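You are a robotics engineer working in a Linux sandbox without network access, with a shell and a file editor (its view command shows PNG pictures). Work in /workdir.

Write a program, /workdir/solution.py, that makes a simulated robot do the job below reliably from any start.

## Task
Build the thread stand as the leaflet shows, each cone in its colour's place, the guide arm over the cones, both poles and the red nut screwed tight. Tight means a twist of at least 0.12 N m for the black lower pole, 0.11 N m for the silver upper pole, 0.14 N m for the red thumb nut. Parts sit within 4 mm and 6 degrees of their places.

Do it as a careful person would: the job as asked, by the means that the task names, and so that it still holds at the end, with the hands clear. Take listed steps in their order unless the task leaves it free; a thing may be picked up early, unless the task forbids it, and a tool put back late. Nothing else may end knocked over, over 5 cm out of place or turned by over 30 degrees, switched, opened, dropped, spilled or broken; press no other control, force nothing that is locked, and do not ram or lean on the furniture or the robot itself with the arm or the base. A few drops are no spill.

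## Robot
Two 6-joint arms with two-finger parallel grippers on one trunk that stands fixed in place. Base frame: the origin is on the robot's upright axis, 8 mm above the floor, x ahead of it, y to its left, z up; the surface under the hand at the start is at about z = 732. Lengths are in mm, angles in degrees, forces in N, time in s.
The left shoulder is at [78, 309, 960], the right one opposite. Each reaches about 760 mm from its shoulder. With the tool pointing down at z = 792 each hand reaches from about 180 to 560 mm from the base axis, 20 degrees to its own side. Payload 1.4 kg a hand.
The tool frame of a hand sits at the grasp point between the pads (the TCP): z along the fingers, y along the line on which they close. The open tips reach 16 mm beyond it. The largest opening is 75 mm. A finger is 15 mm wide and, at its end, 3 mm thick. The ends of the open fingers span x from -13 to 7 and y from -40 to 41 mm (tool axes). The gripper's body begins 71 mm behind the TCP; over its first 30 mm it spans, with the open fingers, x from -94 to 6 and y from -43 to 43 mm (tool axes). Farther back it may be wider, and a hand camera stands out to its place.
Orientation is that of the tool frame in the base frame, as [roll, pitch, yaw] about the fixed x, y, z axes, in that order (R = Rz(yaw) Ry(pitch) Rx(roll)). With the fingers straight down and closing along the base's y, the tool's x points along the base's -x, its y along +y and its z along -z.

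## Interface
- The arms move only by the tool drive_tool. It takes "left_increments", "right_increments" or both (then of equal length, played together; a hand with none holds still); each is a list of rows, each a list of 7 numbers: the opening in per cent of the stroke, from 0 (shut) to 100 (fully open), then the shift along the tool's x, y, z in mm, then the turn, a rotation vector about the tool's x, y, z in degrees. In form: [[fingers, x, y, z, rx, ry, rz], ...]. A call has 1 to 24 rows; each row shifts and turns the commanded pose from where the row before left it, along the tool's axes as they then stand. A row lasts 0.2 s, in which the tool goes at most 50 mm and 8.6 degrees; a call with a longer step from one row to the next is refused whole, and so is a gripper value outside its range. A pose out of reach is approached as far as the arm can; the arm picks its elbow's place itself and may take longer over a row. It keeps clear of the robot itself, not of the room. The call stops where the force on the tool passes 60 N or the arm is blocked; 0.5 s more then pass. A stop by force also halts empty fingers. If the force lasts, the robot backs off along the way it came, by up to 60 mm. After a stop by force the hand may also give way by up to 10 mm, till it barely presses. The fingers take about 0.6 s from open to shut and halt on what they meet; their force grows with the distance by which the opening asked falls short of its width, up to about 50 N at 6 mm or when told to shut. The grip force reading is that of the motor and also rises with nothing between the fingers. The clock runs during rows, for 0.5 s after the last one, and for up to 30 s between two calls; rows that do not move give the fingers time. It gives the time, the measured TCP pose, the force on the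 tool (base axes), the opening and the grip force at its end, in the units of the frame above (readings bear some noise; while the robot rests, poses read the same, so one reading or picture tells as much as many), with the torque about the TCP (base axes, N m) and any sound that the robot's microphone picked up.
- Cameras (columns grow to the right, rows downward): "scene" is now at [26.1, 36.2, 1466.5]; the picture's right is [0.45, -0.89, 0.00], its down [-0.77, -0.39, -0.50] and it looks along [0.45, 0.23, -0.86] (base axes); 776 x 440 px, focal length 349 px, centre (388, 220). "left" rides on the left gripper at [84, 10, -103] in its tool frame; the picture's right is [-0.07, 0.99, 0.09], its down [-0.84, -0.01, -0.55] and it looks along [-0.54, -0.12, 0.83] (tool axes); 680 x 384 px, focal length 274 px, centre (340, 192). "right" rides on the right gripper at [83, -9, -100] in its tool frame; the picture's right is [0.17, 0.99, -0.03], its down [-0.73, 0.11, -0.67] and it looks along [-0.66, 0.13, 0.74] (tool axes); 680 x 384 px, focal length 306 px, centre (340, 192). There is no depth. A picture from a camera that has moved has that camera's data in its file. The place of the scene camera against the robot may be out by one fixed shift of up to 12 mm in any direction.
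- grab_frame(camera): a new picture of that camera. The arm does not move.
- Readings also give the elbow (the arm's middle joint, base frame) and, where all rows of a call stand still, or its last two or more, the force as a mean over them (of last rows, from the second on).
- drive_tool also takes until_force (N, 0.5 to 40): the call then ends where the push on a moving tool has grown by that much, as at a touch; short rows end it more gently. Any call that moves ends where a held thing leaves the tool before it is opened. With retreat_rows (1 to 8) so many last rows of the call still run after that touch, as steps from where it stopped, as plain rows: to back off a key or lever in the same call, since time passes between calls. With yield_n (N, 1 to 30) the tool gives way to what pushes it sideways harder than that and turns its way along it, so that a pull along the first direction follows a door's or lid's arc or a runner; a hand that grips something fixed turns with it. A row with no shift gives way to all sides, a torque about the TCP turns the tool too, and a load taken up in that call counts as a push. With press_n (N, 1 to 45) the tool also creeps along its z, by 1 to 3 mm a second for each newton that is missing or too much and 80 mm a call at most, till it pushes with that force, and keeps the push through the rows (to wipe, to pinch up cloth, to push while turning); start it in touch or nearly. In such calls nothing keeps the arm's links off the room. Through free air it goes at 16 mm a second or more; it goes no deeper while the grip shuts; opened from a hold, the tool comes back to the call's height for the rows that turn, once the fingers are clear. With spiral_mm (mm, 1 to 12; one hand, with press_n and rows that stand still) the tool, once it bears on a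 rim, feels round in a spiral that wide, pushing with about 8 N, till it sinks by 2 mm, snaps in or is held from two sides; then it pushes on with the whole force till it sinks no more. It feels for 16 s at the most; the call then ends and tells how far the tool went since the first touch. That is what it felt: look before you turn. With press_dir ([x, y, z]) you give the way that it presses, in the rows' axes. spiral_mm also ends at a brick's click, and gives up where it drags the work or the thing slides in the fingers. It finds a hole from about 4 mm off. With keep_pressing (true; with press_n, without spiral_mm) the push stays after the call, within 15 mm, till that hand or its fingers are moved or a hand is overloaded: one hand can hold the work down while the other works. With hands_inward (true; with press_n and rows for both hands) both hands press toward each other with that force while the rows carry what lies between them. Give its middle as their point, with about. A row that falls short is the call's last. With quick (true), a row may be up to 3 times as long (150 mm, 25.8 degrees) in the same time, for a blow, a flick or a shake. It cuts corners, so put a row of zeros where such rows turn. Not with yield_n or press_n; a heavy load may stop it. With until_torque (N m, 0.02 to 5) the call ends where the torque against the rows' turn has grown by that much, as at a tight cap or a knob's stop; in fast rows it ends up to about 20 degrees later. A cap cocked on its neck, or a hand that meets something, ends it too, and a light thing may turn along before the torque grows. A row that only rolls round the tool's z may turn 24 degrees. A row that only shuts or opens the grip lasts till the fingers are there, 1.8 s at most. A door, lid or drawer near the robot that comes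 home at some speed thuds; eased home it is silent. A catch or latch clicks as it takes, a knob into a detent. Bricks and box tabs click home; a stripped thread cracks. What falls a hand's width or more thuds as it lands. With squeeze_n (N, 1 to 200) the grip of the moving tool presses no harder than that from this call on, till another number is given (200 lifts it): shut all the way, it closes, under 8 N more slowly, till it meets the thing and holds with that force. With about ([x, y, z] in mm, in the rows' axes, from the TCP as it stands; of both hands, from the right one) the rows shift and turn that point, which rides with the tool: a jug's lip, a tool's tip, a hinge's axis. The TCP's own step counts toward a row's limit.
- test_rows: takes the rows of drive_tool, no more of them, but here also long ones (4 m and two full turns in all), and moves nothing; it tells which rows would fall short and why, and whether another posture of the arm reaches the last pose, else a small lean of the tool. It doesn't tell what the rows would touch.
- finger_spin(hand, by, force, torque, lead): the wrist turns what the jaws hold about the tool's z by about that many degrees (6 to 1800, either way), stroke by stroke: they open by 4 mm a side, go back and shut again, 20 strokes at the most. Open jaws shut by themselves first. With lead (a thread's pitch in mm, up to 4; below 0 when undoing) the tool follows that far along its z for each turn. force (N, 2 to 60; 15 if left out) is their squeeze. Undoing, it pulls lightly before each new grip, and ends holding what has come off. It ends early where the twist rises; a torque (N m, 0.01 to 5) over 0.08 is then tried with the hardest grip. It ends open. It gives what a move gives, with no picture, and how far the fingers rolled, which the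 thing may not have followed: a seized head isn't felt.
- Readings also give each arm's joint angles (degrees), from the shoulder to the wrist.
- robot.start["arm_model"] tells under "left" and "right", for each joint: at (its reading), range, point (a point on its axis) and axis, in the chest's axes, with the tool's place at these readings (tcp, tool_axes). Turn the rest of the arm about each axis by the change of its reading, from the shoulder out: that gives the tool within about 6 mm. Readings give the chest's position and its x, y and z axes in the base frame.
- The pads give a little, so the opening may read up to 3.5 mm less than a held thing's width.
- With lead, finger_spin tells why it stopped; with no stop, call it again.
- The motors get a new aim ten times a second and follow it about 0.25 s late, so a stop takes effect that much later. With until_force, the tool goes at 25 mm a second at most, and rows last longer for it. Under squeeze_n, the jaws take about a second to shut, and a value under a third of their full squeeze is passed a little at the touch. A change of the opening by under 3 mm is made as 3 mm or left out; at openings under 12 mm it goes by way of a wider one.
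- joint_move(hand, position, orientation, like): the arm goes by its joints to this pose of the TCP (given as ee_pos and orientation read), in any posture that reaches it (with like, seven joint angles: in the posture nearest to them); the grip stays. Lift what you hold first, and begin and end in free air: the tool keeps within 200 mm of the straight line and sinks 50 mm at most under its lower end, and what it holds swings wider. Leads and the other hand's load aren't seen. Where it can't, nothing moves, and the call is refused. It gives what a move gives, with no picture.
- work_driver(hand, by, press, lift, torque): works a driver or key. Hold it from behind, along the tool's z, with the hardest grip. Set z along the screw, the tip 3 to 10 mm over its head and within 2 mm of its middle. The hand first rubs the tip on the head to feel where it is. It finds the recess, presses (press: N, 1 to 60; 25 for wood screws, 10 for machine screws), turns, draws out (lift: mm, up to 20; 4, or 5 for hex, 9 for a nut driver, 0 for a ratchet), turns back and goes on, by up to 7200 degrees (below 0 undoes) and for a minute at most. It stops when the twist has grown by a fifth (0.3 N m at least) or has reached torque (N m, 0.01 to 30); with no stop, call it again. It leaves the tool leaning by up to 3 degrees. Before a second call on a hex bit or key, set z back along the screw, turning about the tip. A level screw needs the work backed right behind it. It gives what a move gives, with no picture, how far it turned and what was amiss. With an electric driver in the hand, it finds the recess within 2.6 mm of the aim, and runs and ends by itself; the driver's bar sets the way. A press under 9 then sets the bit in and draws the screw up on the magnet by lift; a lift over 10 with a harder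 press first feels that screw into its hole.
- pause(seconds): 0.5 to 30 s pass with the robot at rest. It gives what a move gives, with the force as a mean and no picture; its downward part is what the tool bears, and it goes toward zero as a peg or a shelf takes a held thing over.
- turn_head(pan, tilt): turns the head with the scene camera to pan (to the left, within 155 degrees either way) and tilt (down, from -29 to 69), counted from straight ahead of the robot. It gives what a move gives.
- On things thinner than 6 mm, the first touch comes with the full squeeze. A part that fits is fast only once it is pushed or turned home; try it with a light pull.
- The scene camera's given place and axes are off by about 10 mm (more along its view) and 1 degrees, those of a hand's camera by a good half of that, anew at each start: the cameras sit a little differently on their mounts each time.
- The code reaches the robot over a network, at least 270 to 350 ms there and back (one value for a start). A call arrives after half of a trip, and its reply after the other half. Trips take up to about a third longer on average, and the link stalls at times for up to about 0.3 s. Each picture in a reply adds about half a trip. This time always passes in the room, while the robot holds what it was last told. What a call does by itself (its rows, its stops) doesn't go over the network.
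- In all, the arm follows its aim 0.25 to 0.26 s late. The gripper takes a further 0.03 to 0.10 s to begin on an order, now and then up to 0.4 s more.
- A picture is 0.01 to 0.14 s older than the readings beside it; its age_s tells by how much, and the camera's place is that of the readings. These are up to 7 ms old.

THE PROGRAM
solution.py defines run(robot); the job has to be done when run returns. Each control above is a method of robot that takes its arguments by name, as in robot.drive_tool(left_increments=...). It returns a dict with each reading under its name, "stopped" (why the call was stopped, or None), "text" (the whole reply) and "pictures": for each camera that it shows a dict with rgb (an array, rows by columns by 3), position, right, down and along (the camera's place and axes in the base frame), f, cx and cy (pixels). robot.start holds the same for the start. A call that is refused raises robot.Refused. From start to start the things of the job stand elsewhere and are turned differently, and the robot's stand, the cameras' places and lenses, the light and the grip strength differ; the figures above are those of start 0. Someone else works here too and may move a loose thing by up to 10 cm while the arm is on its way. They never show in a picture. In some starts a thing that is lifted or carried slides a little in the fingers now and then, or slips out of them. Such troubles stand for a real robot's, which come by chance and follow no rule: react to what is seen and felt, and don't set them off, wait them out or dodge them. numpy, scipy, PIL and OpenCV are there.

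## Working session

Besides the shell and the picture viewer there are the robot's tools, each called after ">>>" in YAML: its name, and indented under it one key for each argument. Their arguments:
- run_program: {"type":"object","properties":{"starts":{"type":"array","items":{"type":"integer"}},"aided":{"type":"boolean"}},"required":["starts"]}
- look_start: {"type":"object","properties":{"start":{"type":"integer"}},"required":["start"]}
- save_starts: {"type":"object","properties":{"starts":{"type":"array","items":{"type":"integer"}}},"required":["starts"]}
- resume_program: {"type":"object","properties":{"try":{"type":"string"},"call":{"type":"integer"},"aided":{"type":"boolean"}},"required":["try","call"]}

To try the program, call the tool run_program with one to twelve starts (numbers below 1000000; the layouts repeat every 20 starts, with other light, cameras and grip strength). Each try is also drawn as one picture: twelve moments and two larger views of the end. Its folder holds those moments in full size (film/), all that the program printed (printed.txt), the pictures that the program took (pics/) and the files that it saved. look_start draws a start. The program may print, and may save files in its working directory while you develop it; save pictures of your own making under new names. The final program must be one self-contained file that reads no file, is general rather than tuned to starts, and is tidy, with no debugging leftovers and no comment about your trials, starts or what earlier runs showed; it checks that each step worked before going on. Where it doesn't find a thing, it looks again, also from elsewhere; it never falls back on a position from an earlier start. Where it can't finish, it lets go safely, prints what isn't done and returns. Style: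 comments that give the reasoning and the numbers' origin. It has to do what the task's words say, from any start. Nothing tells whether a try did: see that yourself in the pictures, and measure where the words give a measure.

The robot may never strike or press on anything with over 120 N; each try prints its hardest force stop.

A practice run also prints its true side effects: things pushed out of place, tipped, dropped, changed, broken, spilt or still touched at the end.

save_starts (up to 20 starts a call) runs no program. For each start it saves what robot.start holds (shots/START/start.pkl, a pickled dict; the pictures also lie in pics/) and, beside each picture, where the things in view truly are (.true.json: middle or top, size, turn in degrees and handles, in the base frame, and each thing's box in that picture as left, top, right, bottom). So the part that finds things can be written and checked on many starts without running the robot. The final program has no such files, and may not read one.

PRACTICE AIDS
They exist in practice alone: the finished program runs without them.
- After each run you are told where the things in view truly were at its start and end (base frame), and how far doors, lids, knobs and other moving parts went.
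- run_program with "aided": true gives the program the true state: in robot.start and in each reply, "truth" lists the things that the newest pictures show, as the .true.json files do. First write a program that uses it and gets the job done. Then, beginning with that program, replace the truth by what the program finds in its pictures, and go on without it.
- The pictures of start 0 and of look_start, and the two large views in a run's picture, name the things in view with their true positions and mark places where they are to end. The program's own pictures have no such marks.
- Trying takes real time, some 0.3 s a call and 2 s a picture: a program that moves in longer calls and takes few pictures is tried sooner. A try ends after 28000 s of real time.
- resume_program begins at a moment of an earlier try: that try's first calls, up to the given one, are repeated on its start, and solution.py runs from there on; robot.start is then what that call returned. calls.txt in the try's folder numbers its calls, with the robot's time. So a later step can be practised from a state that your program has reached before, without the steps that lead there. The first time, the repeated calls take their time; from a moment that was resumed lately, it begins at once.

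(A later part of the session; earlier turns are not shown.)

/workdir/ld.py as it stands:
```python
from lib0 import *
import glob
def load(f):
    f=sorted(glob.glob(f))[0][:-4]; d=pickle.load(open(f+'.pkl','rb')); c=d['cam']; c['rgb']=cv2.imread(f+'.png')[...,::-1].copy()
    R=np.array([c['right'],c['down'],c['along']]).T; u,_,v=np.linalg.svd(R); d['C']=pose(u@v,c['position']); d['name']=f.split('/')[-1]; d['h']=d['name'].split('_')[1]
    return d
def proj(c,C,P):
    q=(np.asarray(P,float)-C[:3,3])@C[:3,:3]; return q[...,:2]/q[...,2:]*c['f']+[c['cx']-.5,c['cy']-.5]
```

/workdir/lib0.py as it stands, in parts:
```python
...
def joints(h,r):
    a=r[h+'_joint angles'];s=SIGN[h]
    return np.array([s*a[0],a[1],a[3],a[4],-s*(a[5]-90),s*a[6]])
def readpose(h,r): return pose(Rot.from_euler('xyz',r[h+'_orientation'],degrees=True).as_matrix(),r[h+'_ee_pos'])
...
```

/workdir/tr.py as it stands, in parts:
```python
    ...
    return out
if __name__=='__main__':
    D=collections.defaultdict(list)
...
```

View /workdir/v/a.png

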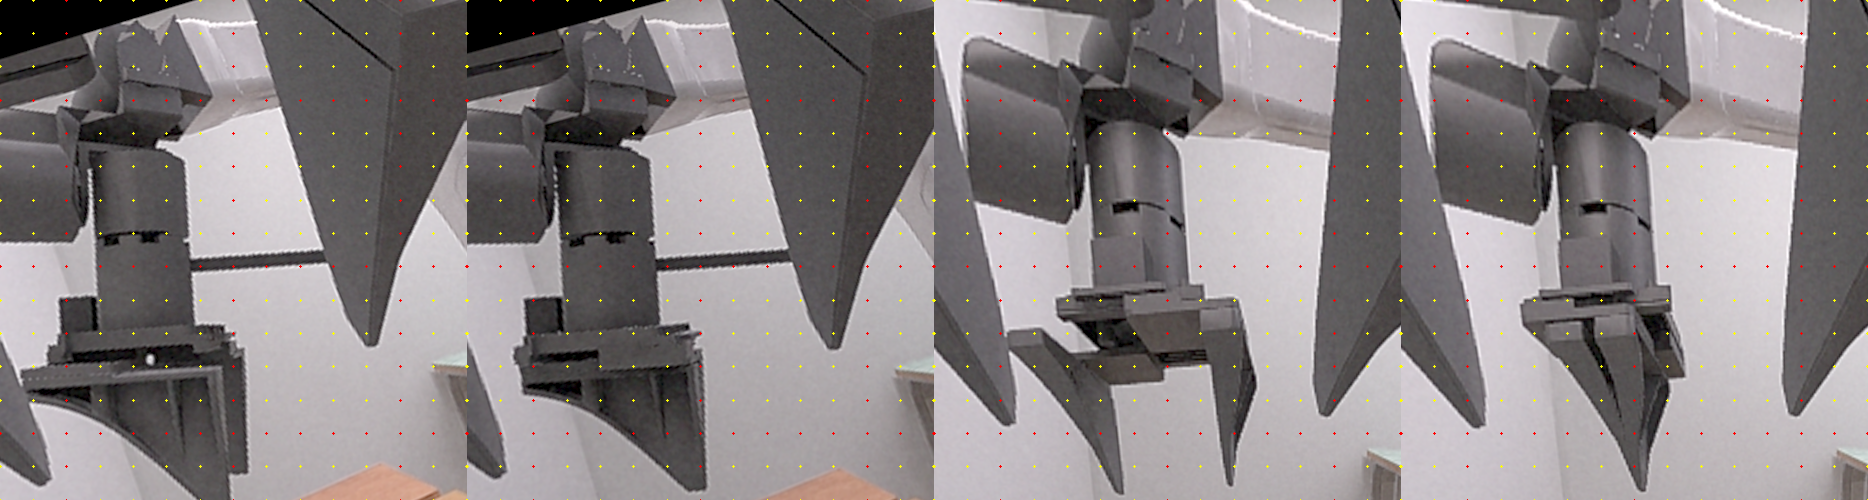

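```bash
cd /workdir; mkdir -p src; cat > src/a_geom.py <<'E'
import itertools

import cv2
import numpy as np
from scipy.spatial import ConvexHull
from scipy.spatial.transform import Rotation

# ----------------------------------------------------------------------------
# Frames. A pose is a 4 x 4 matrix; lengths are in mm and angles in degrees.
# ----------------------------------------------------------------------------
X, Y, Z = np.eye(3)
RAD = np.pi / 180
norm = np.linalg.norm


def unit(v):
    return np.asarray(v, float) / np.maximum(norm(v, axis=-1, keepdims=True), 1e-9)


def turn(vector):
    """The rotation matrix of a rotation vector."""
    return cv2.Rodrigues(np.asarray(vector, float) * RAD)[0]


def turn_of(R):
    """The rotation vector of a rotation matrix."""
    return Rotation.from_matrix(R).as_rotvec() / RAD


def swing(a, b):
    """The shortest rotation vector that takes direction a to direction b."""
    axis = np.cross(a, b)
    if norm(axis) < 1e-9:
        return np.zeros(3) if np.dot(a, b) > 0 else 180 * unit(np.cross(a, X + 0.3 * Y))
    return unit(axis) * np.arctan2(norm(axis), np.dot(a, b)) / RAD


def pose(R=np.eye(3), p=(0, 0, 0)):
    T = np.eye(4)
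    T[:3, :3], T[:3, 3] = R, p
    return T


def inv(T):
    return pose(T[:3, :3].T, -T[:3, :3].T @ T[:3, 3])


def apply(T, points):
    return np.asarray(points, float) @ T[:3, :3].T + T[:3, 3]


def shifted(T, by):
    return pose(T[:3, :3], T[:3, 3] + by)


def turned(T, vector, about):
    R = turn(vector)
    return pose(R, about - R @ about) @ T


def between(A, B, share):
    R = A[:3, :3] @ turn(share * turn_of(A[:3, :3].T @ B[:3, :3]))
    return pose(R, A[:3, 3] + share * (B[:3, 3] - A[:3, 3]))


def apart(A, B):
    """The distance and the angle between two poses."""
    return norm(A[:3, 3] - B[:3, 3]), norm(turn_of(A[:3, :3].T @ B[:3, :3]))


def heading(v):
    return np.arctan2(v[1], v[0]) / RAD


def wrap(angle):
    return (angle + 180) % 360 - 180


def tilt_of(T):
    return np.arccos(np.clip(T[2, 2], -1, 1)) / RAD


# ----------------------------------------------------------------------------
# Solids (for clearance and for what hides what) and edges (for the pictures).
# ----------------------------------------------------------------------------
class Round:
    """A truncated cone along z."""

    def __init__(self, r0, z0, r1, z1, x=0.0, y=0.0):
        self.r0, self.z0, self.r1, self.z1, self.at = r0, z0, r1, z1, np.array([x, y, 0.0])
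        self.slope = (r1 - r0) / (z1 - z0)

    def distance(self, P):
        z = np.clip(P[:, 2], self.z0, self.z1)
        side = np.hypot(P[:, 0] - self.at[0], P[:, 1] - self.at[1]) - self.r0 - self.slope * (z - self.z0)
        end = np.maximum(self.z0 - P[:, 2], P[:, 2] - self.z1)
        return np.where((side > 0) & (end > 0), np.hypot(side, end), np.maximum(side, end))

    def hides(self, P, eye, grow):
        """Which of the lines from the points P to the eye pass through the grown solid."""
        D, Q = eye - P, P - self.at
        dz = np.where(np.abs(D[:, 2]) < 1e-9, 1e-9, D[:, 2])
        ta, tb = (self.z0 - grow - Q[:, 2]) / dz, (self.z1 + grow - Q[:, 2]) / dz
        lo, hi = np.maximum(np.minimum(ta, tb), 0), np.minimum(np.maximum(ta, tb), 1)
        r, dr = self.r0 + grow + self.slope * (Q[:, 2] - self.z0), self.slope * dz
        a = D[:, 0] ** 2 + D[:, 1] ** 2 - dr ** 2
        b = Q[:, 0] * D[:, 0] + Q[:, 1] * D[:, 1] - r * dr
        c = Q[:, 0] ** 2 + Q[:, 1] ** 2 - r ** 2
        t = np.array([lo, hi, np.clip(-b / np.maximum(a, 1e-9), lo, hi)])
        return (lo < hi) & ((a * t * t + 2 * b * t + c).min(0) < 0)

    def cloud(self, step):
        """Points all over the surface."""
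        rings = [(r, z) for r, z in np.linspace((self.r0, self.z0), (self.r1, self.z1),
                                                int((self.z1 - self.z0) / step) + 2)]
        rings += [(r, self.z1) for r in np.arange(self.r1 - step, 0, -step)]
        return np.vstack([ring(r, z, max(6, int(2 * np.pi * r / step))) + self.at for r, z in rings])


class Hull:
    """The convex hull of some corners."""

    def __init__(self, corners):
        self.corners = np.asarray(corners, float)
        hull = ConvexHull(self.corners)
        self.faces, self.planes = hull.simplices, np.unique(hull.equations.round(5), axis=0)

    def distance(self, P):
        return (P @ self.planes[:, :3].T + self.planes[:, 3]).max(1)

    def hides(self, P, eye, grow):
        start = P @ self.planes[:, :3].T + self.planes[:, 3] - grow
        rate = (eye - P) @ self.planes[:, :3].T
        rate = np.where(np.abs(rate) < 1e-9, 1e-9, rate)
        t = -start / rate
        return np.where(rate < 0, t, 0).max(1, initial=0) < np.where(rate > 0, t, 1).min(1, initial=1)

    def cloud(self, step):
        points = []
        for a, b, c in self.corners[self.faces]:
            n = int(max(norm(b - a), norm(c - a), norm(c - b)) / step) + 1
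            i, j = np.nonzero(np.add.outer(np.arange(n + 1), np.arange(n + 1)) <= n)
            points.append(a + np.outer(i / n, b - a) + np.outer(j / n, c - a))
        points = np.vstack([self.corners] + points)
        return points[np.unique(np.round(points / step), axis=0, return_index=True)[1]]


def ring(r, z, n):
    a = np.arange(n) * 2 * np.pi / n
    return np.stack([r * np.cos(a), r * np.sin(a), np.full(n, float(z))], 1)


def slab(outline, z0, z1):
    return Hull([(x, y, z) for x, y in outline for z in (z0, z1)])


def box(x0, x1, y0, y1, z0, z1):
    return Hull(list(itertools.product((x0, x1), (y0, y1), (z0, z1))))
E
cat > eng.py <<'E'
# offline measuring engine
import sys; sys.path.insert(0,'/workdir/src')
from a_geom import *
import ld
np.set_printoptions(precision=2,suppress=True,linewidth=170)
def circ(r,z,n,x=0,y=0):
    P=ring(r,z,n); return P+[x,y,0],np.cross(Z,P*[1,1,0])/r
def seg(a,b,n):
    a,b=np.array(a,float),np.array(b,float); t=(np.arange(n)+.5)/n
    return a+np.outer(t,b-a),np.tile(unit(b-a),(n,1))
def sil(s,eye,n):
    e=eye-s.at; d=np.hypot(e[0],e[1]); c=np.clip((s.r0+s.slope*(e[2]-s.z0))/d,-.999,.999); out=[]
    for sg in (-1,1):
        a=np.arctan2(e[1],e[0])+sg*np.arccos(c); u=np.array([np.cos(a),np.sin(a),0])
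        if abs(c)>.99: u=u*0
        out.append(seg(s.at+u*s.r0+Z*s.z0,s.at+u*s.r1+Z*s.z1,n))
    return out
def poly(o,z,ns): return [seg((*o[i],z),(*o[(i+1)%len(o)],z),ns[i]) for i in range(len(o))]
def foot(p,e):
    o=[(-p['w'],p['y0']),(p['w'],p['y0']),(p['w'],p['y1']),(p['w2'],p['y2']),(-p['w2'],p['y2']),(-p['w'],p['y1'])]
    B=Round(p['b0'],p['h'],p['b1'],p['bh'],0,p['sy']); S=Round(p['sr'],p['bh'],p['sr'],p['sh'],0,p['sy']); ns=[20,6,9,4,9,6]
    return [slab(o,p['z0'],p['h']),B,S],poly(o,p['h'],ns)+poly(o,p['z0'],ns)+[circ(p['hr'],p['h'],10,k*p['hx'],p['hy']) for k in (-1,0,1)]+[circ(p['b0'],p['h'],16,0,p['sy']),circ(p['b1'],p['bh'],16,0,p['sy']),circ(p['sr']-.3,p['sh'],10,0,p['sy']),circ(p['sr'],p['bh'],10,0,p['sy'])]+sil(S,e,4)+sil(B,e,2)
def rack(p,e):
    o=[(-p['w'],-p['d']),(p['w'],-p['d']),(p['w'],p['d']),(-p['w'],p['d'])]; b=[(p['x0'],p['y0']),(p['x1'],p['y0']),(p['x1'],p['y1']),(p['x0'],p['y1'])]
    return [slab(o,0,p['h']),slab(b,p['h'],p['h2'])],poly(o,p['h'],[16]*4)+poly(o,0,[16]*4)+poly(b,p['h2'],[12,3]*2)+poly(b,p['h'],[12,3]*2)+[circ(p['hr'],p['h'],10,p['hx']+k*p['hd'],p['hy']) for k in (-1,0,1)]
def arm(p,e):
    w,y0,y1,s,cy=p['w'],p['y0'],p['y1'],p['s'],p['cy']; H=Round(p['r'],0,p['r'],p['H'],0,cy); E=[]
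    for z in (0,p['h']):
        E+=[seg((-w,y0,z),(w,y0,z),16)]
        for k in (-1,1): E+=[seg((k*w,y0+4,z),(k*w,y1-4,z),3),seg((k*w,y1,z),(k*s,y1,z),8),seg((k*s,y1,z),(k*s,cy-11,z),6)]
    return [box(-w,w,y0,y1,0,p['h']),box(-s,s,y1-2,cy,0,p['h']),H],E+[circ(p['hr'],p['h'],10,k*p['hx'],p['hy']) for k in (-1,0,1)]+[circ(p['r'],p['H'],16,0,cy),circ(p['r'],0,16,0,cy),circ(p['ri'],p['H'],10,0,cy)]+sil(H,e,3)
def lathe(segs,circles):
    def f(p,e):
        v=lambda k:p[k] if isinstance(k,str) else k
        S=[Round(*map(v,s[:4])) for s in segs]
        return S,[x for s,d in zip(S,segs) if d[4] for x in sil(s,e,d[4])]+[circ(v(r),v(z),n) for r,z,n in circles]
    return f
MOD={'foot':(foot,dict(w=129,y0=-69,y1=10,w2=30,y2=69,h=18,z0=0,hr=4.2,hx=85,hy=-28,sy=45,b0=14,b1=12,bh=28,sr=3.8,sh=40)),
 'rack':(rack,dict(w=101,d=100,h=21,x0=-90,x1=43,y0=-17,y1=13,h2=46,hr=5,hx=-24,hd=47.5,hy=-70)),
 'arm':(arm,dict(w=97.5,y0=-47.5,y1=-25.5,s=7.5,cy=36,r=11.5,H=19,h=4.5,hr=4.7,hx=85,hy=-36.5,ri=4.5)),
 'dish':(lathe([('R',0,'R','h',0),('r','h','r','H',3)],[('R',0,36),('R','h',36),('r','H',16),('r','h',16),('ri','H',10)]),dict(R=37.4,h=3,r=11.5,H=17,ri=4.5)),
 'centre':(lathe([('R',0,'R1','h',3),('R1','h','r','H',2)],[('R',0,20),('r','H',20),('ri','H',12)]),dict(R=20,R1=19.5,h=16,r=17,H=28.6,ri=4.5)),
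 'cone':(lathe([('r0',0,'r0','z1',0),('r1','z1','r2','z2',12),('r2','z2','r3','z3',0),('r3','z3','r4','H',2)],[('r1','z1',28),('r2','z2',28),('r3','z3',20),('r4','H',20),('ri','H',20)]),dict(r0=25,r1=27.5,z1=10,r2=21,z2=92,r3=13,z3=98,r4=12.5,H=105,ri=10.5)),
 'eyelet':(lathe([('r',0,'r','h',2),('R','h','R','H',3)],[('r',0,8),('R','h',14),('R','H',14),('ri','H',8)]),dict(r=4,h=5,R=7.1,H=14,ri=2.7)),
 'spindle':(lathe([('r',0,'r','H',16)],[('r','H',10)]),dict(r=3.8,H=105)),
 'black':(lathe([('R',0,'R','h',16),('r','h','r','H',4)],[('R',0,14),('R','h',14),('r','H',10)]),dict(R=8.5,h=119,r=3.8,H=131)),
 'silver':(lathe([('R',0,'R','h',16),('r','h','r','H',8)],[('R',0,14),('R','h',14),('r','H',10)]),dict(R=8,h=97,r=3.8,H=128)),
 'nut':(lathe([('R','z0','R','H',2)],[('R','z0',24),('R','H',24),('ri','H',10)]),dict(R=16,z0=3,H=16,ri=4.2)),
}
def things():
    T=[('foot',529,178,0,-60),('rack',492,-169,0,-93),('arm',390,30,0,-104),('black',552,-115,21,0),('silver',541,-201,21,0),('nut',455,-228,21,0)]
    T+=[('spindle',x,y,7.5,0) for x,y in ((493,-98),(491,-145),(489,-193))]+[('dish',x,y,0,0) for x,y in ((275,515),(434,552),(568,515))]
    T+=[('centre',x,y,0,0) for x,y in ((302,310),(626,305),(572,684))]+[('cone',x,y,0,0) for x,y in ((412,394),(499,386),(337,412))]+[('eyelet',x,y,0,0) for x,y in ((638,-120),(440,-313),(288,-6))]
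    return [dict(k=k,v=np.array([x,y,731.8+z,a],float),v0=np.array([x,y,731.8+z,a],float)) for k,x,y,z,a in T]
def TT(v): return pose(turn(Z*v[3]),v[:3])
def prep(d):
    d['img']=cv2.GaussianBlur(d['cam']['rgb'].astype(np.float32),(0,0),.6)
    d['img']=40*np.log(d['img']+40)
def profile(d,uv,n,R,step=.5):
    s=np.arange(-R-1,R+1.01,step); t=np.stack([-n[:,1],n[:,0]],1); pr=0
    for k in (-1,0,1):
        m=(uv[:,None]+k*t[:,None]+s[None,:,None]*n[:,None]).astype(np.float32); pr=pr+cv2.remap(d['img'],m,None,cv2.INTER_LINEAR,borderMode=cv2.BORDER_REPLICATE)/3
    k=int(round(1/step)); g=norm(pr[:,2*k:]-pr[:,:-2*k],axis=2)/3**.5
    return s[k:-k],g
def match(d,uv,n,sig):
    s,g=profile(d,uv,n,max(3,2.5*sig))
    pk=(g[:,1:-1]>g[:,:-2])&(g[:,1:-1]>=g[:,2:])&(g[:,1:-1]>2.0)
    sc=np.where(pk,np.minimum(g[:,1:-1],12)*np.exp(-.5*(s[1:-1]/sig)**2),0); j=sc.argmax(1)+1; i=np.arange(len(j))
    a,b,c=g[i,j-1],g[i,j],g[i,j+1]; off=s[j]+.5*.5*(a-c)/np.minimum(a-2*b+c,-1e-6)
    ok=sc.max(1)>0
    return np.where(ok,off,0),np.where(ok,np.minimum(b/8,1),0)
E
cat > ba.py <<'E'
from eng import *
import glob,pickle,scipy.sparse as sp,scipy.sparse.linalg as sla
TH=things(); PAR={k:dict(v[1]) for k,v in MOD.items()}
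def pts(t,C,par=None,v=None):
    T=TT(t['v'] if v is None else v); S,E=MOD[t['k']][0](par or PAR[t['k']],apply(inv(T),C[:3,3]))
    return S,apply(T,np.vstack([e[0] for e in E])),np.vstack([e[1] for e in E])@T[:3,:3].T
def scene(d):
    C=d['C'];L=[pts(t,C) for t in TH];P=np.vstack([l[1] for l in L]);Tn=np.vstack([l[2] for l in L]);o=np.concatenate([[i]*len(l[1]) for i,l in enumerate(L)])
    uv=ld.proj(d['cam'],C,P);H,W=d['mask'].shape; ok=((P-C[:3,3])@C[:3,2]>30)&(uv[:,0]>3)&(uv[:,0]<W-4)&(uv[:,1]>3)&(uv[:,1]<H-4)
    ok[ok]&=~d['mask'][uv[ok,1].astype(int),uv[ok,0].astype(int)]
    for t,l in zip(TH,L):
        I=inv(TT(t['v']))
        for s in l[0]: ok[ok]&=~s.hides(apply(I,P[ok]),apply(I,C[:3,3]),-.1)
    return P,Tn,o,ok
def normals(d,C,P,Tn):
    uv=ld.proj(d['cam'],C,P);t=unit(ld.proj(d['cam'],C,P+Tn*.1)-uv);return uv,np.stack([t[:,1],-t[:,0]],1)
def jac(d,C,P,n):
    q=(P-C[:3,3])@C[:3,:3]; g=np.stack([n[:,0],n[:,1],-(n*q[:,:2]).sum(1)/q[:,2]],1)*d['cam']['f']/q[:,2:]
    return g@C[:3,:3].T,np.hstack([-g,-np.cross(q,g)*RAD])
def solo(d):
    P,Tn,o,ok=scene(d);P,Tn=P[ok],Tn[ok]
    if len(P)<40: return 0
    im=cv2.GaussianBlur(d['img'],(0,0),1.5);gx,gy=cv2.Sobel(im,-1,1,0)/8,cv2.Sobel(im,-1,0,1)/8
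    G=np.array([np.minimum(norm(gx*np.cos(a)+gy*np.sin(a),axis=2)/4,1) for a in np.arange(8)*np.pi/8]);G=(G-np.roll(G,4,0))*~d['mask'];G=np.pad(G,((0,0),(90,90),(90,90)))
    best=(-1e9,);s=np.arange(-40,41,2)
    for roll in np.arange(-6,6.1,2):
        C=d['C']@pose(turn(Z*roll));uv,n=normals(d,C,P,Tn);b=np.round(np.arctan2(n[:,1],n[:,0])/np.pi*8).astype(int)%8;u=uv.round().astype(int)+90
        sc=G[b[:,None,None],u[:,1,None,None]+s[:,None],u[:,0,None,None]+s].mean(0);i,j=np.unravel_index(sc.argmax(),sc.shape)
        if sc.max()>best[0]: best=(sc.max(),C,uv+[s[j],s[i]])
    C0=d['C'];C=best[1];L=np.diag([1/8**2]*3+[1/3**2]*3)
    for it in range(3):
        e=best[2]-ld.proj(d['cam'],C,P);J=np.vstack([jac(d,C,P,np.tile(n,(len(P),1)))[1] for n in np.eye(2)]);x=np.linalg.solve(J.T@J/len(P)+L*3,J.T@e.T.ravel()/len(P));C=C@pose(turn(x[3:]),x[:3])
    for sig in (6,5,4,3,3,2,2,1.5,1,1):
        d['C']=C
        if sig in (6,2): P,Tn,o,ok=scene(d);P,Tn=P[ok],Tn[ok]
        uv,n=normals(d,C,P,Tn);e,w=match(d,uv,n,sig);w=w/(1+(e/sig*1.5)**2)**2/sig**2;J=jac(d,C,P,n)[1];D=inv(C0)@C;x0=np.r_[D[:3,3],turn_of(D[:3,:3])]
        x=np.linalg.solve(J.T@(w[:,None]*J)+L,J.T@(w*e)-L@x0);C=C@pose(turn(x[3:]),x[:3])
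    d['C']=C;return ((abs(e)<1)&(w>0)).mean()
def joint(D,sig):
    names=[(k,a) for k in PAR for a in PAR[k]];n0=6*len(D);n1=n0+4*len(TH);n2=n1+len(names);cams=sorted(set(d['id'] for d in D));N=n2+4*len(cams)
    A=np.zeros((N,N));b=np.zeros(N);rs=[]
    for i,d in enumerate(D):
        C=d['C'];P,Tn,o,ok=scene(d);uv,n=normals(d,C,P[ok],Tn[ok]);c=(uv-[d['cam']['cx'],d['cam']['cy']])/d['cam']['f'];r2=(c**2).sum(1,keepdims=True)
        e,w=match(d,uv+c*r2*K1[d['id']],n,sig);d['q']=((abs(e)<.7)&(w>0)).mean();w=w/(1+(e/sig*2)**2)**2/.4**2;g,Jc=jac(d,C,P[ok],n);rs.append(e[w>0])
        J=np.zeros((len(e),6+N-n0));J[:,:6]=Jc;k=6+n2-n0+4*cams.index(d['id']);J[:,k]=(c*n).sum(1);J[:,k+1:k+3]=n;J[:,k+3]=(c*r2*n).sum(1)
        for j,t in enumerate(TH):
            m=o[ok]==j
            if not m.any(): continue
            J[m,6+4*j:9+4*j]=g[m];J[m,9+4*j]=(np.cross(Z,P[ok][m]-t['v'][:3])*g[m]).sum(1)*RAD
            for a in PAR[t['k']]:
                p=dict(PAR[t['k']]);p[a]+=.01;J[m,6+n1-n0+names.index((t['k'],a))]=((pts(t,C,p)[1]-P[o==j])[ok[o==j]]*g[m]).sum(1)*100
        ix=np.r_[6*i:6*i+6,n0:N];A[np.ix_(ix,ix)]+=J.T@(w[:,None]*J);b[ix]+=J.T@(w*e);d['info']=Jc.T@(w[:,None]*Jc)
    for j,t in enumerate(TH):
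        w=np.array([1/.1**2,1/.1**2,1/.02**2,.1]) if t['k']!='nut' else np.array([.01,.01,1e4,1]);ix=np.arange(4)+n0+4*j;A[ix,ix]+=w;b[ix]+=w*(t['v0']-t['v'])
    A[np.arange(N),np.arange(N)]+=np.r_[np.full(n0,.01),np.full(n1-n0,.01),np.full(n2-n1,1.),np.tile(LENS,len(cams))];x=np.linalg.solve(A,b)
    for i,d in enumerate(D):
        d['C']=d['C']@pose(turn(x[6*i+3:6*i+6]),x[6*i:6*i+3]);k=n2+4*cams.index(d['id'])
        for m,a in enumerate(('f','cx','cy')): d['cam'][a]+=x[k+m]
    for k,c in enumerate(cams): K1[c]+=x[n2+4*k+3]
    for j,t in enumerate(TH): t['v']+=x[n0+4*j:n0+4*j+4]
    for (k,a),v in zip(names,x[n1:]): PAR[k][a]+=v
    print(sig,np.median(abs(np.concatenate(rs))),abs(x[n1:n2]).max(),flush=True)
def draw(d,sc=2):
    im=cv2.resize(d['cam']['rgb'][...,::-1],None,fx=sc,fy=sc,interpolation=cv2.INTER_CUBIC);P,Tn,o,ok=scene(d)
    for u in ld.proj(d['cam'],d['C'],P[ok]): cv2.circle(im,tuple(np.round(((u+.5)*sc-.5)*8).astype(int).tolist()),7,(0,255,255),-1,cv2.LINE_AA,3)
    return im
if __name__=='__main__':
    D=[];K1={}
    for s in (0,20,40):
        L=[ld.load(f) for f in sorted(glob.glob(f'runs/005_start{s}/d/*.pkl')) if 'fing' not in f and 'scene' not in f]
        for h in ('left','right'):
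            M=np.percentile([d['cam']['rgb'].max(2) for d in L if d['h']==h],75,axis=0)<95;M=cv2.dilate(M.astype(np.uint8),np.ones((9,9)))>0;K1[s,h]=0
            M=np.maximum.accumulate(M*(np.arange(384)>100)[:,None],0)
            for d in L:
                if d['h']==h: d['mask']=M;d['id']=(s,h);d['C0']=d['C'].copy();d['f0']=d['cam']['f'];prep(d);d['q']=solo(d);d['img']=d['img'].astype(np.float32)
        print(np.round([d['q'] for d in L],1)); D+=[d for d in L if d['q']>.35]
    LENS=[1e6]*4
    for sig in (3,2.5,2,2,1.5,1.5,1): joint(D,sig)
    D=[d for d in D if d['q']>.5];print(len(D))
    LENS=[.1]*4
    for sig in (1,1,1,1): joint(D,sig)
    for k in PAR: print(k,{a:round(float(v),2) for a,v in PAR[k].items()})
    print([t['v']-t['v0'] for t in TH]); print({d['id']:np.array([d['cam']['f']-d['f0'],d['cam']['cx'],d['cam']['cy'],K1[d['id']]]) for d in D})
    for d in D:
        if d['id'][0]==0 and 'close' in d['name']: cv2.imwrite('v/o_'+d['name']+'.png',draw(d))
        del d['img'],d['cam']['rgb'],d['mask']
    pickle.dump((D,TH,PAR),open('ba.pkl','wb'))
E
time OMP_NUM_THREADS=1 python3 ba.py
```

```text
[0.7 0.5 0.6 0.3 0.7 0.7 0.7 0.4 0.5 0.8 0.7 0.5 0.3 0.8 0.6 0.8 0.5 0.7 0.7 0.8 0.7 0.8 0.8 0.3 0.7 0.5 0.5 0.4 0.7 0.5 0.8 0.7 0.7 0.8 0.6 0.8 0.5 0.8 0.5 0.6 0.7 0.7
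 0.7 0.7 0.7 0.7 0.8 0.7 0.6 0.9 0.8 0.8 0.8 0.5 0.8 0.7 0.8 0.8 0.6 0.8 0.7 0.7 0.4 0.8 0.  0.4 0.7 0.7 0.7 0.8 0.8 0.8 0.6 0.7 0.6 0.6 0.7 0.7 0.6 0.7 0.8 0.6 0.5 0.8
 0.5 0.8 0.8 0.6 0.8 0.5 0.6 0.6 0.6 0.3 0.3 0.5 0.7 0.6 0.6 0.5 0.4 0.7 0.6 0.7 0.5 0.7 0.5 0.3 0.4 0.5 0.5 0.3 0.3 0.4 0.4 0.4 0.5 0.5 0.4 0.4 0.4 0.6 0.7 0.6 0.6 0.8]
[0.6 0.5 0.3 0.3 0.7 0.7 0.7 0.4 0.3 0.8 0.7 0.4 0.2 0.8 0.2 0.8 0.4 0.8 0.8 0.8 0.7 0.7 0.8 0.2 0.4 0.5 0.4 0.3 0.7 0.4 0.7 0.8 0.7 0.8 0.3 0.8 0.3 0.8 0.7 0.4 0.5 0.3
 0.7 0.5 0.7 0.6 0.6 0.6 0.6 0.7 0.7 0.7 0.7 0.6 0.7 0.6 0.7 0.6 0.5 0.7 0.6 0.6 0.5 0.7 0.6 0.6 0.6 0.6 0.6 0.7 0.7 0.7 0.6 0.6 0.6 0.5 0.6 0.6 0.5 0.6 0.7 0.5 0.4 0.6
 0.7 0.7 0.7 0.6 0.6 0.5 0.5 0.5 0.5 0.4 0.4 0.5 0.5 0.7 0.6 0.5 0.3 0.6 0.6 0.6 0.5 0.7 0.4 0.4 0.3 0.3 0.2 0.3 0.3 0.4 0.3 0.3 0.3 0.4 0.5 0.7 0.7 0.2 0.3 0.4 0.4 0.8]
[0.7 0.3 0.  0.2 0.7 0.6 0.6 0.3 0.4 0.7 0.3 0.4 0.4 0.7 0.5 0.7 0.3 0.7 0.5 0.7 0.7 0.6 0.8 0.3 0.3 0.6 0.4 0.3 0.7 0.4 0.7 0.7 0.6 0.7 0.4 0.7 0.3 0.8 0.7 0.3 0.3 0.3
 0.4 0.6 0.5 0.7 0.5 0.7 0.6 0.7 0.8 0.8 0.7 0.7 0.8 0.7 0.8 0.7 0.6 0.8 0.7 0.7 0.5 0.7 0.7 0.6 0.7 0.7 0.7 0.7 0.7 0.8 0.6 0.6 0.6 0.5 0.7 0.6 0.6 0.7 0.7 0.6 0.5 0.7
 0.7 0.8 0.8 0.4 0.8 0.5 0.6 0.4 0.4 0.4 0.4 0.5 0.6 0.8 0.8 0.4 0.4 0.6 0.7 0.7 0.7 0.7 0.3 0.2 0.3 0.4 0.3 0.6 0.4 0.3 0.5 0.4 0.6 0.7 0.3 0.3 0.4 0.3 0.3 0.4 0.4 0.6]
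3 0.729660153388977 1.2841298973050745
2.5 0.4463649168610573 1.6258012401275137
2 0.3550806790590286 1.2363259106328612
2 0.32282131910324097 0.5378245243337614
1.5 0.2861154191195965 0.34818368971049696
1.5 0.27589268796145916 0.20974045968184493
1 0.2761180177330971 0.2547537813895451
290
1 0.25183334946632385 0.22967166770893954
1 0.24786021560430527 0.20199592742130326
1 0.24510525166988373 0.13606694006146192
1 0.24270297586917877 0.10980653217863158
foot {'w': 129.16, 'y0': -68.94, 'y1': 10.56, 'w2': 28.75, 'y2': 67.88, 'h': 18.27, 'z0': 0.42, 'hr': 3.16, 'hx': 84.24, 'hy': -27.45, 'sy': 45.96, 'b0': 12.88, 'b1': 10.43, 'bh': 27.87, 'sr': 3.28, 'sh': 39.47}
rack {'w': 100.36, 'd': 97.97, 'h': 20.22, 'x0': -88.86, 'x1': 41.17, 'y0': -15.47, 'y1': 11.48, 'h2': 44.61, 'hr': 3.84, 'hx': -23.74, 'hd': 47.89, 'hy': -69.23}
arm {'w': 97.49, 'y0': -47.37, 'y1': -26.37, 's': 7.43, 'cy': 36.75, 'r': 10.19, 'H': 18.0, 'h': 4.06, 'hr': 4.32, 'hx': 84.21, 'hy': -36.79, 'ri': 3.47}
dish {'R': 36.84, 'h': 2.75, 'r': 9.81, 'H': 15.71, 'ri': 3.63}
centre {'R': 20.18, 'R1': 17.26, 'h': 21.75, 'r': 15.16, 'H': 28.24, 'ri': 3.48}
cone {'r0': 25.0, 'r1': 27.07, 'z1': 8.96, 'r2': 21.33, 'z2': 92.8, 'r3': 13.87, 'z3': 97.71, 'r4': 13.1, 'H': 104.48, 'ri': 9.99}
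eyelet {'r': 3.74, 'h': 3.91, 'R': 6.86, 'H': 12.28, 'ri': 1.95}
spindle {'r': 3.64, 'H': 103.32}
black {'R': 8.03, 'h': 118.39, 'r': 3.69, 'H': 129.1}
silver {'R': 7.45, 'h': 98.73, 'r': 3.63, 'H': 127.14}
nut {'R': 14.35, 'z0': 5.09, 'H': 15.11, 'ri': 3.32}
[array([ 0.1 , -0.18,  0.  , -0.44]), array([ 0.02, -0.41,  0.04,  0.08]), array([ 0.12,  0.49, -0.09, -0.02]), array([-0.27,  0.24,  0.04, -0.  ]), array([ 0.04, -0.35, -0.02, -0.  ]), array([-0.71,  3.56,  0.  ,  0.  ]), array([ 0.41,  0.34, -0.01,  0.  ]), array([-0.02, -0.4 ,  0.  , -0.  ]), array([-0.41, -0.12,  0.  , -0.  ]), array([-0.13, -0.17,  0.04,  0.  ]), array([ 0.37, -0.07,  0.01, -0.  ]), array([-0.18,  0.14,  0.02, -0.  ]), array([-0.3 ,  0.16, -0.01,  0.  ]), array([-0.01,  0.42, -0.02,  0.  ]), array([-0.21, -0.23, -0.02, -0.  ]), array([-0.24, -0.1 , -0.04, -0.  ]), array([ 0.1 , -0.32, -0.03, -0.  ]), array([0.6 , 0.16, 0.07, 0.  ]), array([ 0.27,  0.27, -0.01,  0.  ]), array([0.12, 0.15, 0.  , 0.  ]), array([-0.38, -0.02,  0.02, -0.  ])]
{(0, 'left'): array([ -0.31, 340.05, 191.87,  -0.01]), (0, 'right'): array([ -0.29, 340.1 , 191.78,  -0.08]), (20, 'left'): array([ -0.24, 339.98, 191.92,   0.08]), (20, 'right'): array([ -0.3 , 340.17, 192.05,   0.07]), (40, 'left'): array([ -0.42, 339.98, 191.92,  -0.01]), (40, 'right'): array([ -0.34, 340.22, 191.87,   0.06])}
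real	4m8.021s
user	3m58.179s
sys	0m6.067s
```

```bash
cd /workdir; cat > err.py <<'E'
from eng import *
import pickle,lib0
from scipy.optimize import least_squares
D,TH,PAR=pickle.load(open('ba.pkl','rb'))
def chain(h,q):
    rot=lib0.rot; Rz=rot(Z,q[0]); O=[lib0.ROOT[h]];A=[Z]; p=O[0]+Rz@[20,0,0];O.append(p);A.append(Rz@Y)
    R=Rz@rot(Y,q[1]); p=p+R@[0,0,264];O.append(p);A.append(Rz@Y)
    R=R@rot(Y,q[2]); p=p+R@[-60,0,245];O.append(p);A.append(Rz@Y)
    R=R@rot(Y,q[3]); p=p+R@[0,0,74];O.append(p);A.append(-R@X)
    R=R@rot(X,-q[4])@rot(Z,q[5]);O.append(p);A.append(R@Z); p=p+R@[44,0,166.3]
    return pose(R,p),np.array(O),np.array(A)
def grav(h,q):
    T,O,A=chain(h,q); M=[(1,1.0,(O[1]+O[2])/2),(2,.8,(O[2]+O[3])/2),(3,.45,(O[3]+O[4])/2),(4,.4,O[4]),(5,.7,apply(T,[-40,0,-85]))]
    return np.array([sum(np.cross(c-O[j],-9.81e-3*m*Z)@A[j] for k,m,c in M if k>=j) for j in range(6)])
for cid in sorted(set(d['id'] for d in D)):
    h=cid[1];L=[d for d in D if d['id']==cid and d['q']>.6 and np.sqrt(np.diag(np.linalg.inv(d['info']))[:3].sum())<1.2]
    for d in L:
        T=lib0.readpose(h,d['r']);d['T']=T;d['q6']=lib0.ik(h,T);d['M']=inv(T)@d['C0'];d['g']=grav(h,d['q6'])
        _,O,A=chain(h,d['q6']);d['tau']=np.array([(np.cross(T[:3,3]-O[j],d['r'][h+'_force'])/1000+d['r'][h+'_ft_torque'])@A[j] for j in range(6)])
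    E=np.array([np.r_[(d['C']@inv(d['M']))[:3,3]-d['T'][:3,3],turn_of(d['C'][:3,:3]@d['C0'][:3,:3].T)] for d in L])
    print(cid,len(L),'raw mean',E.mean(0),'sd',E.std(0),'mount sd',np.std([d['M'][:3,3] for d in L],0))
    for use in ('o','og','ogb','ogbf'):
        def res(x,raw=False):
            out=[]
            for d in L:
                q=d['q6']+x[:6]+x[12:18]*d['g']*('g' in use)+x[24:30]*d['tau']*('f' in use)
                B=turned(shifted(np.eye(4),x[18:21]),x[21:24],lib0.ROOT[h]) if 'b' in use else np.eye(4)
                C=B@lib0.fk(h,q)@pose(turn(x[9:12])@d['M'][:3,:3],d['M'][:3,3]+x[6:9]); e=inv(d['C'])@C; e=np.r_[e[:3,3],turn_of(e[:3,:3])]
                if raw: out.append(np.r_[(d['C']@inv(d['M']))[:3,3]-(C@inv(d['M']))[:3,3],turn_of(d['C'][:3,:3]@C[:3,:3].T)])
                else: out.append(e/[1,1,1,.2,.2,.2])
            return np.array(out) if raw else np.r_[np.ravel(out),x*.05]
        r=least_squares(res,np.zeros(30),loss='soft_l1',max_nfev=8);x=r.x;print('  ',use,'res',1.48*np.median(abs(res(x,True)),0),'off',x[:6],'cam',x[6:12],'g',x[12:18],*(('base',x[18:24]) if 'b' in use else ()),*(('f',x[24:]) if 'f' in use else ()))
E
time OMP_NUM_THREADS=1 python3 err.py
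```

```text
(0, 'left') 45 raw mean [-0.28  0.72 -4.17 -2.17  1.64 -1.96] sd [2.52 3.57 2.4  0.99 1.12 0.47] mount sd [0.26 0.2  0.18]
   o res [2.06 2.2  1.88 0.3  0.19 0.17] off [ 1.55  1.15 -0.93  1.59 -3.34  2.45] cam [-0.07 -2.36  1.69  0.2  -0.55  0.33] g [0. 0. 0. 0. 0. 0.]
   og res [1.97 2.22 1.05 0.28 0.22 0.18] off [ 1.56  1.74 -3.17  1.58 -3.39  1.94] cam [ 0.04 -1.18  1.75  0.14 -0.55  0.87] g [ 0.   -0.07  0.43  0.07 -0.19 -6.76]
   ogb res [2.24 2.62 2.72 0.33 0.23 0.16] off [ 0.59  0.68 -0.06  0.96 -2.59  1.4 ] cam [-0.2   0.09 -0.06  0.29 -0.4   1.16] g [-0.    0.05 -0.06  0.25 -0.18 -0.  ] base [ 0.8   0.31  0.17 -0.61  0.04  0.59]
   ogbf res [1.93 1.74 1.7  0.21 0.13 0.13] off [ 0.7   1.32 -0.13  0.98 -3.3   1.41] cam [-0.32  0.06  0.08  0.16 -0.54  1.23] g [ 0.   -0.   -0.01  0.33 -0.17 -0.  ] base [ 1.61  0.47  0.11 -0.13 -0.4   0.7 ] f [ 0.26  0.    0.01 -0.   -0.06  0.14]
(0, 'right') 51 raw mean [ 2.34 -6.33 -6.17 -0.16  4.85 -1.11] sd [3.18 4.32 3.23 1.39 0.29 0.62] mount sd [0.18 0.2  0.2 ]
   o res [3.45 3.37 2.79 0.37 0.25 0.19] off [-1.98  2.74 -2.69  3.69  1.99  0.2 ] cam [-2.57  0.46 -0.65 -0.61  0.9  -0.39] g [0. 0. 0. 0. 0. 0.]
   og res [1.84 3.48 2.17 0.42 0.3  0.19] off [-2.1   3.45 -1.64  3.91  2.01  0.44] cam [-4.    0.84 -0.   -0.65  0.55 -0.77] g [ 0.   -0.07 -0.27  0.57 -0.2  -0.01]
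   ogb res [5.28 3.87 3.87 0.56 0.35 0.31] off [-0.77  0.65 -0.1   2.6   1.01  0.17] cam [-0.75  0.16 -0.33 -0.84  1.36 -0.06] g [ 0.    0.15 -0.36  0.71 -0.1  -0.  ] base [ 0.64  0.17  0.56  0.5   0.61 -0.77]
   ogbf res [5.85 3.7  4.88 0.61 0.42 0.35] off [-0.73  0.41 -0.04  2.08  0.89  0.11] cam [-0.49  0.06 -0.29 -0.85  1.43  0.06] g [-0.    0.17 -0.25  0.56 -0.04 -0.  ] base [ 0.44  0.08  0.44  0.65  0.56 -0.73] f [ 0.16  0.08 -0.19  0.19  0.03  0.01]
(20, 'left') 34 raw mean [ 0.44  2.43  1.34 -2.11  2.42 -2.27] sd [2.1  3.16 2.13 1.29 0.99 0.54] mount sd [0.22 0.2  0.21]
   o res [2.31 2.65 1.62 0.32 0.22 0.15] off [ 1.63  1.19 -1.14  1.69 -3.38  2.33] cam [-3.51  1.3  -4.23  0.46  0.57  0.8 ] g [0. 0. 0. 0. 0. 0.]
   og res [2.29 1.98 1.1  0.3  0.18 0.15] off [ 1.65  1.52 -2.31  2.04 -3.43  2.6 ] cam [-2.47  0.79 -1.94  0.4   0.47  0.57] g [-0.   -0.04  0.13  0.55  0.3  -0.02]
   ogb res [1.48 1.95 0.7  0.11 0.14 0.15] off [ 0.66  1.64 -1.38  1.88 -3.55  2.35] cam [-1.87  0.75 -1.01  0.31  0.34  0.49] g [-0.   -0.    0.1   0.5   0.58 -0.01] base [ 3.52  1.64  0.99 -0.09 -0.98  0.67]
   ogbf res [1.2  2.01 0.82 0.11 0.13 0.09] off [ 0.66  1.7  -1.35  1.93 -3.56  2.37] cam [-1.85  0.76 -1.03  0.3   0.34  0.48] g [ 0.   -0.02  0.09  0.51  0.64 -0.01] base [ 3.42  1.47  0.95 -0.09 -0.94  0.67] f [ 0.23 -0.1   0.04  0.    0.08  0.13]
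(20, 'right') 56 raw mean [ 2.67 -6.52 -8.95 -0.25  4.51 -1.2 ] sd [3.68 4.4  3.16 1.31 0.32 0.62] mount sd [0.29 0.24 0.25]
   o res [2.01 3.42 2.47 0.33 0.29 0.21] off [-2.04  2.62 -2.3   3.73  1.98  2.03] cam [-4.47 -2.02  2.02 -0.61  0.11 -2.15] g [0. 0. 0. 0. 0. 0.]
   og res [1.81 3.62 1.62 0.41 0.32 0.2 ] off [-2.15  3.55 -2.34  3.66  2.07  0.81] cam [-3.92  1.14  1.4  -0.5  -0.01 -1.1 ] g [ 0.   -0.09 -0.01  0.17 -0.03 -0.04]
   ogb res [4.95 2.69 3.22 0.52 0.35 0.26] off [-0.81  0.97 -0.05  2.56  0.98  0.33] cam [-0.86  0.27 -0.21 -1.14  0.69 -0.13] g [ 0.    0.12 -0.33  0.64 -0.2  -0.  ] base [ 0.73  0.25  0.5   0.05  0.57 -0.81]
   ogbf res [5.27 2.93 4.52 0.45 0.32 0.22] off [-0.84  0.93 -0.13  2.62  1.1   0.35] cam [-0.93  0.31 -0.2  -1.    0.47 -0.2 ] g [ 0.    0.14 -0.29  0.55 -0.22 -0.  ] base [ 0.77  0.29  0.53  0.1   0.61 -0.84] f [ 0.18 -0.11  0.03  0.07  0.06  0.13]
(40, 'left') 32 raw mean [-2.06  3.03  1.48 -2.21  2.08 -1.75] sd [2.36 5.08 3.2  1.15 1.17 0.53] mount sd [0.19 0.14 0.21]
   o res [1.51 3.26 1.62 0.34 0.19 0.17] off [ 1.61  1.32 -1.    1.5  -3.41  2.3 ] cam [ 0.84  0.4  -6.61  0.38  0.12  0.28] g [0. 0. 0. 0. 0. 0.]
   og res [1.76 3.49 1.34 0.31 0.19 0.15] off [ 1.63  1.73 -1.09  2.18 -3.44  2.15] cam [ 1.51  0.81 -3.14  0.35  0.01  0.46] g [ 0.   -0.07 -0.11  0.35  0.52 -0.05]
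   ogb res [1.06 2.39 0.82 0.41 0.17 0.16] off [ 0.64  1.59 -0.51  1.99 -3.66  1.95] cam [ 1.55  0.79 -2.33  0.13 -0.34  0.34] g [-0.    0.01 -0.04  0.26  1.15 -0.01] base [ 3.92  1.91  0.97 -0.23 -1.04  0.64]
   ogbf res [0.63 1.   0.44 0.07 0.08 0.12] off [ 0.46  1.08 -0.62  1.56 -3.56  1.69] cam [ 1.73  0.71 -3.54  0.11 -0.18  0.27] g [-0.    0.02  0.17  0.13  1.38 -0.02] base [ 7.08  3.49  1.21 -0.12 -1.12  0.48] f [ 0.2   0.02 -0.07  0.1   0.14 -0.07]
(40, 'right') 56 raw mean [-1.74 -4.71 -4.28 -0.63  4.79 -1.17] sd [4.02 5.66 4.14 1.38 0.29 0.53] mount sd [0.25 0.19 0.21]
   o res [2.23 4.   2.22 0.3  0.26 0.18] off [-2.05  2.82 -2.45  3.82  2.02  2.  ] cam [-1.85  3.07 -4.9  -0.19  0.5  -2.31] g [0. 0. 0. 0. 0. 0.]
   og res [3.75 4.81 5.01 0.32 0.38 0.21] off [-1.42  1.06 -0.2   3.77  1.74  0.89] cam [-0.89  0.69 -0.46 -0.31  0.66 -0.54] g [-0.    0.15 -0.43  0.67 -0.25 -0.  ]
   ogb res [4.22 4.35 4.37 0.36 0.35 0.27] off [-0.58  0.65  0.02  3.53  1.13  0.89] cam [-0.7   0.57 -0.46 -0.59  0.82 -0.3 ] g [-0.    0.15 -0.43  0.82 -0.18 -0.  ] base [ 0.61  0.38  0.71  0.15  0.36 -0.58]
   ogbf res [4.27 4.01 4.77 0.34 0.36 0.24] off [-0.56  0.62 -0.08  3.49  1.12  0.89] cam [-0.72  0.56 -0.46 -0.59  0.85 -0.26] g [-0.    0.16 -0.4   0.72 -0.18 -0.  ] base [ 0.62  0.38  0.71  0.16  0.36 -0.56] f [ 0.24 -0.05 -0.13  0.17  0.    0.07]
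real	0m33.183s
user	0m32.999s
sys	0m0.046s
```

```bash
cd /workdir; python3 - <<'E'
s=open('err.py').read()
i=s.index("    for use in")
s=s[:i]+'''    import glob
    prev={};last=None
    for f in sorted(glob.glob(f'runs/005_start{cid[0]}/d/*_{h}_*.pkl')):
        q=lib0.joints(h,pickle.load(open(f,'rb'))['r']); prev[f.split('/')[-1][:-4]]=np.clip((q-last)/3,-1,1) if last is not None else q*0; last=q
    for use in ('ob','obB','obg','obgf','obgs','obgfs','obgfsB'):
        def res(x,raw=False):
            out=[]
            for d in L:
                q=d['q6']+x[:6]+x[12:18]*d['g']*('g' in use)+x[24:30]*d['tau']*('f' in use)+x[30:36]*prev[d['name']]*('s' in use)
                B=turned(shifted(np.eye(4),x[18:21]),x[21:24]*('B' in use),lib0.ROOT[h])
                C=B@lib0.fk(h,q)@pose(turn(x[9:12])@M[:3,:3],M[:3,3]+x[6:9]); e=inv(d['C'])@C; e=np.r_[e[:3,3],turn_of(e[:3,:3])]
                if raw: out.append(np.r_[(d['C']@inv(M))[:3,3]-(C@inv(M))[:3,3],turn_of(d['C'][:3,:3]@C[:3,:3].T)])
                else: out.append(e/[1,1,1,.15,.15,.15])
            return np.array(out) if raw else np.ravel(out)
        M=np.mean([d['M'] for d in L],0);u,_,v=np.linalg.svd(M[:3,:3]);M[:3,:3]=u@v
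        x=np.zeros(36);pr=np.full(36,.02);pr[18:21]=1e-4;pr[9:12]=1;pr[6:9]=.01
        for it in range(5):
            r=res(x)
            if it<2: J=np.array([(res(x+.01*e)-r)*100 for e in np.eye(36)]).T
            w=1/(1+(r/3)**2) if it>1 else 1+0*r
            x-=np.linalg.solve(J.T@(w[:,None]*J)+np.diag(pr),J.T@(w*r)+pr*x)
        print('  ',use,'res',1.48*np.median(abs(res(x,True)),0),*(('off',x[:6],'cam',x[6:12],'g',x[12:18],'base',x[18:21],'f',x[24:30],'s',x[30:]) if use=='obgfs' else ()))
'''
open('err.py','w').write(s)
E
time OMP_NUM_THREADS=1 python3 err.py
```

```text
(0, 'left') 45 raw mean [-0.28  0.72 -4.17 -2.17  1.64 -1.96] sd [2.52 3.57 2.4  0.99 1.12 0.47] mount sd [0.26 0.2  0.18]
   ob res [0.5  1.23 0.95 0.31 0.15 0.13]
   obB res [0.45 0.97 0.52 0.12 0.1  0.15]
   obg res [0.54 1.07 0.69 0.3  0.1  0.13]
   obgf res [0.48 0.99 0.65 0.3  0.08 0.13]
   obgs res [0.52 0.98 0.65 0.29 0.09 0.12]
   obgfs res [0.47 0.76 0.55 0.28 0.07 0.12] off [ 0.72 -0.64 -0.26  1.45 -3.41  1.92] cam [ 0.19 -2.49  1.38 -0.13 -0.65  0.09] g [ 0.    0.04  0.18  0.18  0.12 -0.61] base [ 8.51  4.32 -2.51] f [ 0.2   0.03 -0.04 -0.    0.08  0.14] s [-0.02 -0.03 -0.02 -0.01 -0.07 -0.02]
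   obgfsB res [0.37 0.77 0.22 0.06 0.05 0.13]
(0, 'right') 51 raw mean [ 2.34 -6.33 -6.17 -0.16  4.85 -1.11] sd [3.18 4.32 3.23 1.39 0.29 0.62] mount sd [0.18 0.2  0.2 ]
   ob res [0.59 1.32 0.95 0.25 0.12 0.17]
   obB res [0.66 1.19 0.6  0.16 0.13 0.16]
   obg res [0.58 1.13 0.71 0.2  0.12 0.17]
   obgf res [0.63 1.18 0.72 0.22 0.1  0.15]
   obgs res [0.53 1.1  0.8  0.18 0.12 0.17]
   obgfs res [0.62 1.06 0.76 0.19 0.12 0.16] off [-0.75 -0.26 -1.19  4.64  1.99  0.99] cam [-4.68  1.87  0.59 -0.38  0.13 -0.01] g [0.   0.07 0.09 0.37 1.22 3.33] base [14.65 -2.54 -6.37] f [ 0.1   0.   -0.04  0.02 -0.04 -0.  ] s [-0.02 -0.03 -0.04 -0.03 -0.06  0.01]
   obgfsB res [0.58 0.93 0.32 0.06 0.08 0.15]
(20, 'left') 34 raw mean [ 0.44  2.43  1.34 -2.11  2.42 -2.27] sd [2.1  3.16 2.13 1.29 0.99 0.54] mount sd [0.22 0.2  0.21]
   ob res [0.55 1.01 1.   0.32 0.17 0.11]
   obB res [0.6  0.99 0.64 0.11 0.14 0.13]
   obg res [0.54 0.91 0.7  0.31 0.11 0.11]
   obgf res [0.42 0.55 0.71 0.28 0.11 0.09]
   obgs res [0.42 0.88 0.7  0.22 0.12 0.13]
   obgfs res [0.37 0.51 0.7  0.21 0.13 0.09] off [ 0.67 -0.47  0.01  1.31 -3.38  2.22] cam [-4.14  0.03 -5.35  0.13  0.34  0.04] g [ 0.    0.03  0.14  0.32  0.31 -3.19] base [ 8.44  4.42 -1.78] f [ 0.23  0.01 -0.02  0.03  0.13  0.06] s [-0.03 -0.01 -0.03 -0.01 -0.12  0.01]
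   obgfsB res [0.41 0.51 0.25 0.07 0.07 0.05]
(20, 'right') 56 raw mean [ 2.67 -6.52 -8.95 -0.25  4.51 -1.2 ] sd [3.68 4.4  3.16 1.31 0.32 0.62] mount sd [0.29 0.24 0.25]
   ob res [0.7  1.09 0.92 0.27 0.2  0.19]
   obB res [0.48 0.77 0.67 0.14 0.21 0.2 ]
   obg res [0.62 1.17 0.8  0.18 0.1  0.18]
   obgf res [0.52 0.83 0.71 0.17 0.11 0.14]
   obgs res [0.6  1.12 0.8  0.17 0.1  0.17]
   obgfs res [0.52 0.91 0.68 0.17 0.11 0.17] off [-0.81 -0.4  -0.28  4.66  2.01  1.03] cam [-3.17  2.79  3.85 -0.26 -0.37 -0.04] g [ 0.    0.08 -0.07  0.55  1.28  1.11] base [15.31 -2.13 -6.49] f [ 0.3  -0.01 -0.05  0.03  0.09  0.36] s [-0.03 -0.   -0.01 -0.   -0.04 -0.02]
   obgfsB res [0.35 0.69 0.38 0.07 0.1  0.15]
(40, 'left') 32 raw mean [-2.06  3.03  1.48 -2.21  2.08 -1.75] sd [2.36 5.08 3.2  1.15 1.17 0.53] mount sd [0.19 0.14 0.21]
   ob res [0.59 1.49 1.06 0.37 0.15 0.14]
   obB res [0.35 1.2  0.66 0.12 0.09 0.13]
   obg res [0.6  1.45 0.79 0.36 0.07 0.12]
   obgf res [0.47 0.92 0.82 0.36 0.1  0.09]
   obgs res [0.56 1.31 0.75 0.34 0.1  0.12]
   obgfs res [0.47 0.7  0.78 0.36 0.13 0.11] off [ 0.68 -0.69 -0.05  1.5  -3.38  1.7 ] cam [ 0.38  0.46 -7.09  0.07  0.06  0.02] g [ 0.    0.04  0.16 -0.13 -0.03 -1.39] base [ 8.9   4.37 -2.48] f [ 0.25 -0.   -0.05  0.09 -0.19  0.01] s [-0.03 -0.01 -0.02 -0.06 -0.08 -0.04]
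   obgfsB res [0.36 0.56 0.28 0.08 0.05 0.07]
(40, 'right') 56 raw mean [-1.74 -4.71 -4.28 -0.63  4.79 -1.17] sd [4.02 5.66 4.14 1.38 0.29 0.53] mount sd [0.25 0.19 0.21]
   ob res [0.76 1.32 0.97 0.21 0.15 0.18]
   obB res [0.69 0.97 0.52 0.14 0.15 0.14]
   obg res [0.75 1.11 0.58 0.2  0.1  0.15]
   obgf res [0.75 1.1  0.64 0.2  0.11 0.14]
   obgs res [0.69 1.   0.59 0.19 0.1  0.14]
   obgfs res [0.71 1.01 0.64 0.19 0.11 0.13] off [-0.8  -0.18 -0.25  4.62  2.03  1.04] cam [-0.82  7.37 -2.19  0.1   0.15 -0.14] g [ 0.    0.07 -0.1   0.54  1.53 -0.36] base [14.85 -2.5  -5.47] f [ 0.09 -0.02 -0.02  0.    0.23 -0.09] s [-0.03 -0.01 -0.01 -0.03 -0.02 -0.02]
   obgfsB res [0.56 0.64 0.52 0.08 0.09 0.12]
real	0m22.528s
user	0m21.853s
sys	0m0.112s
```

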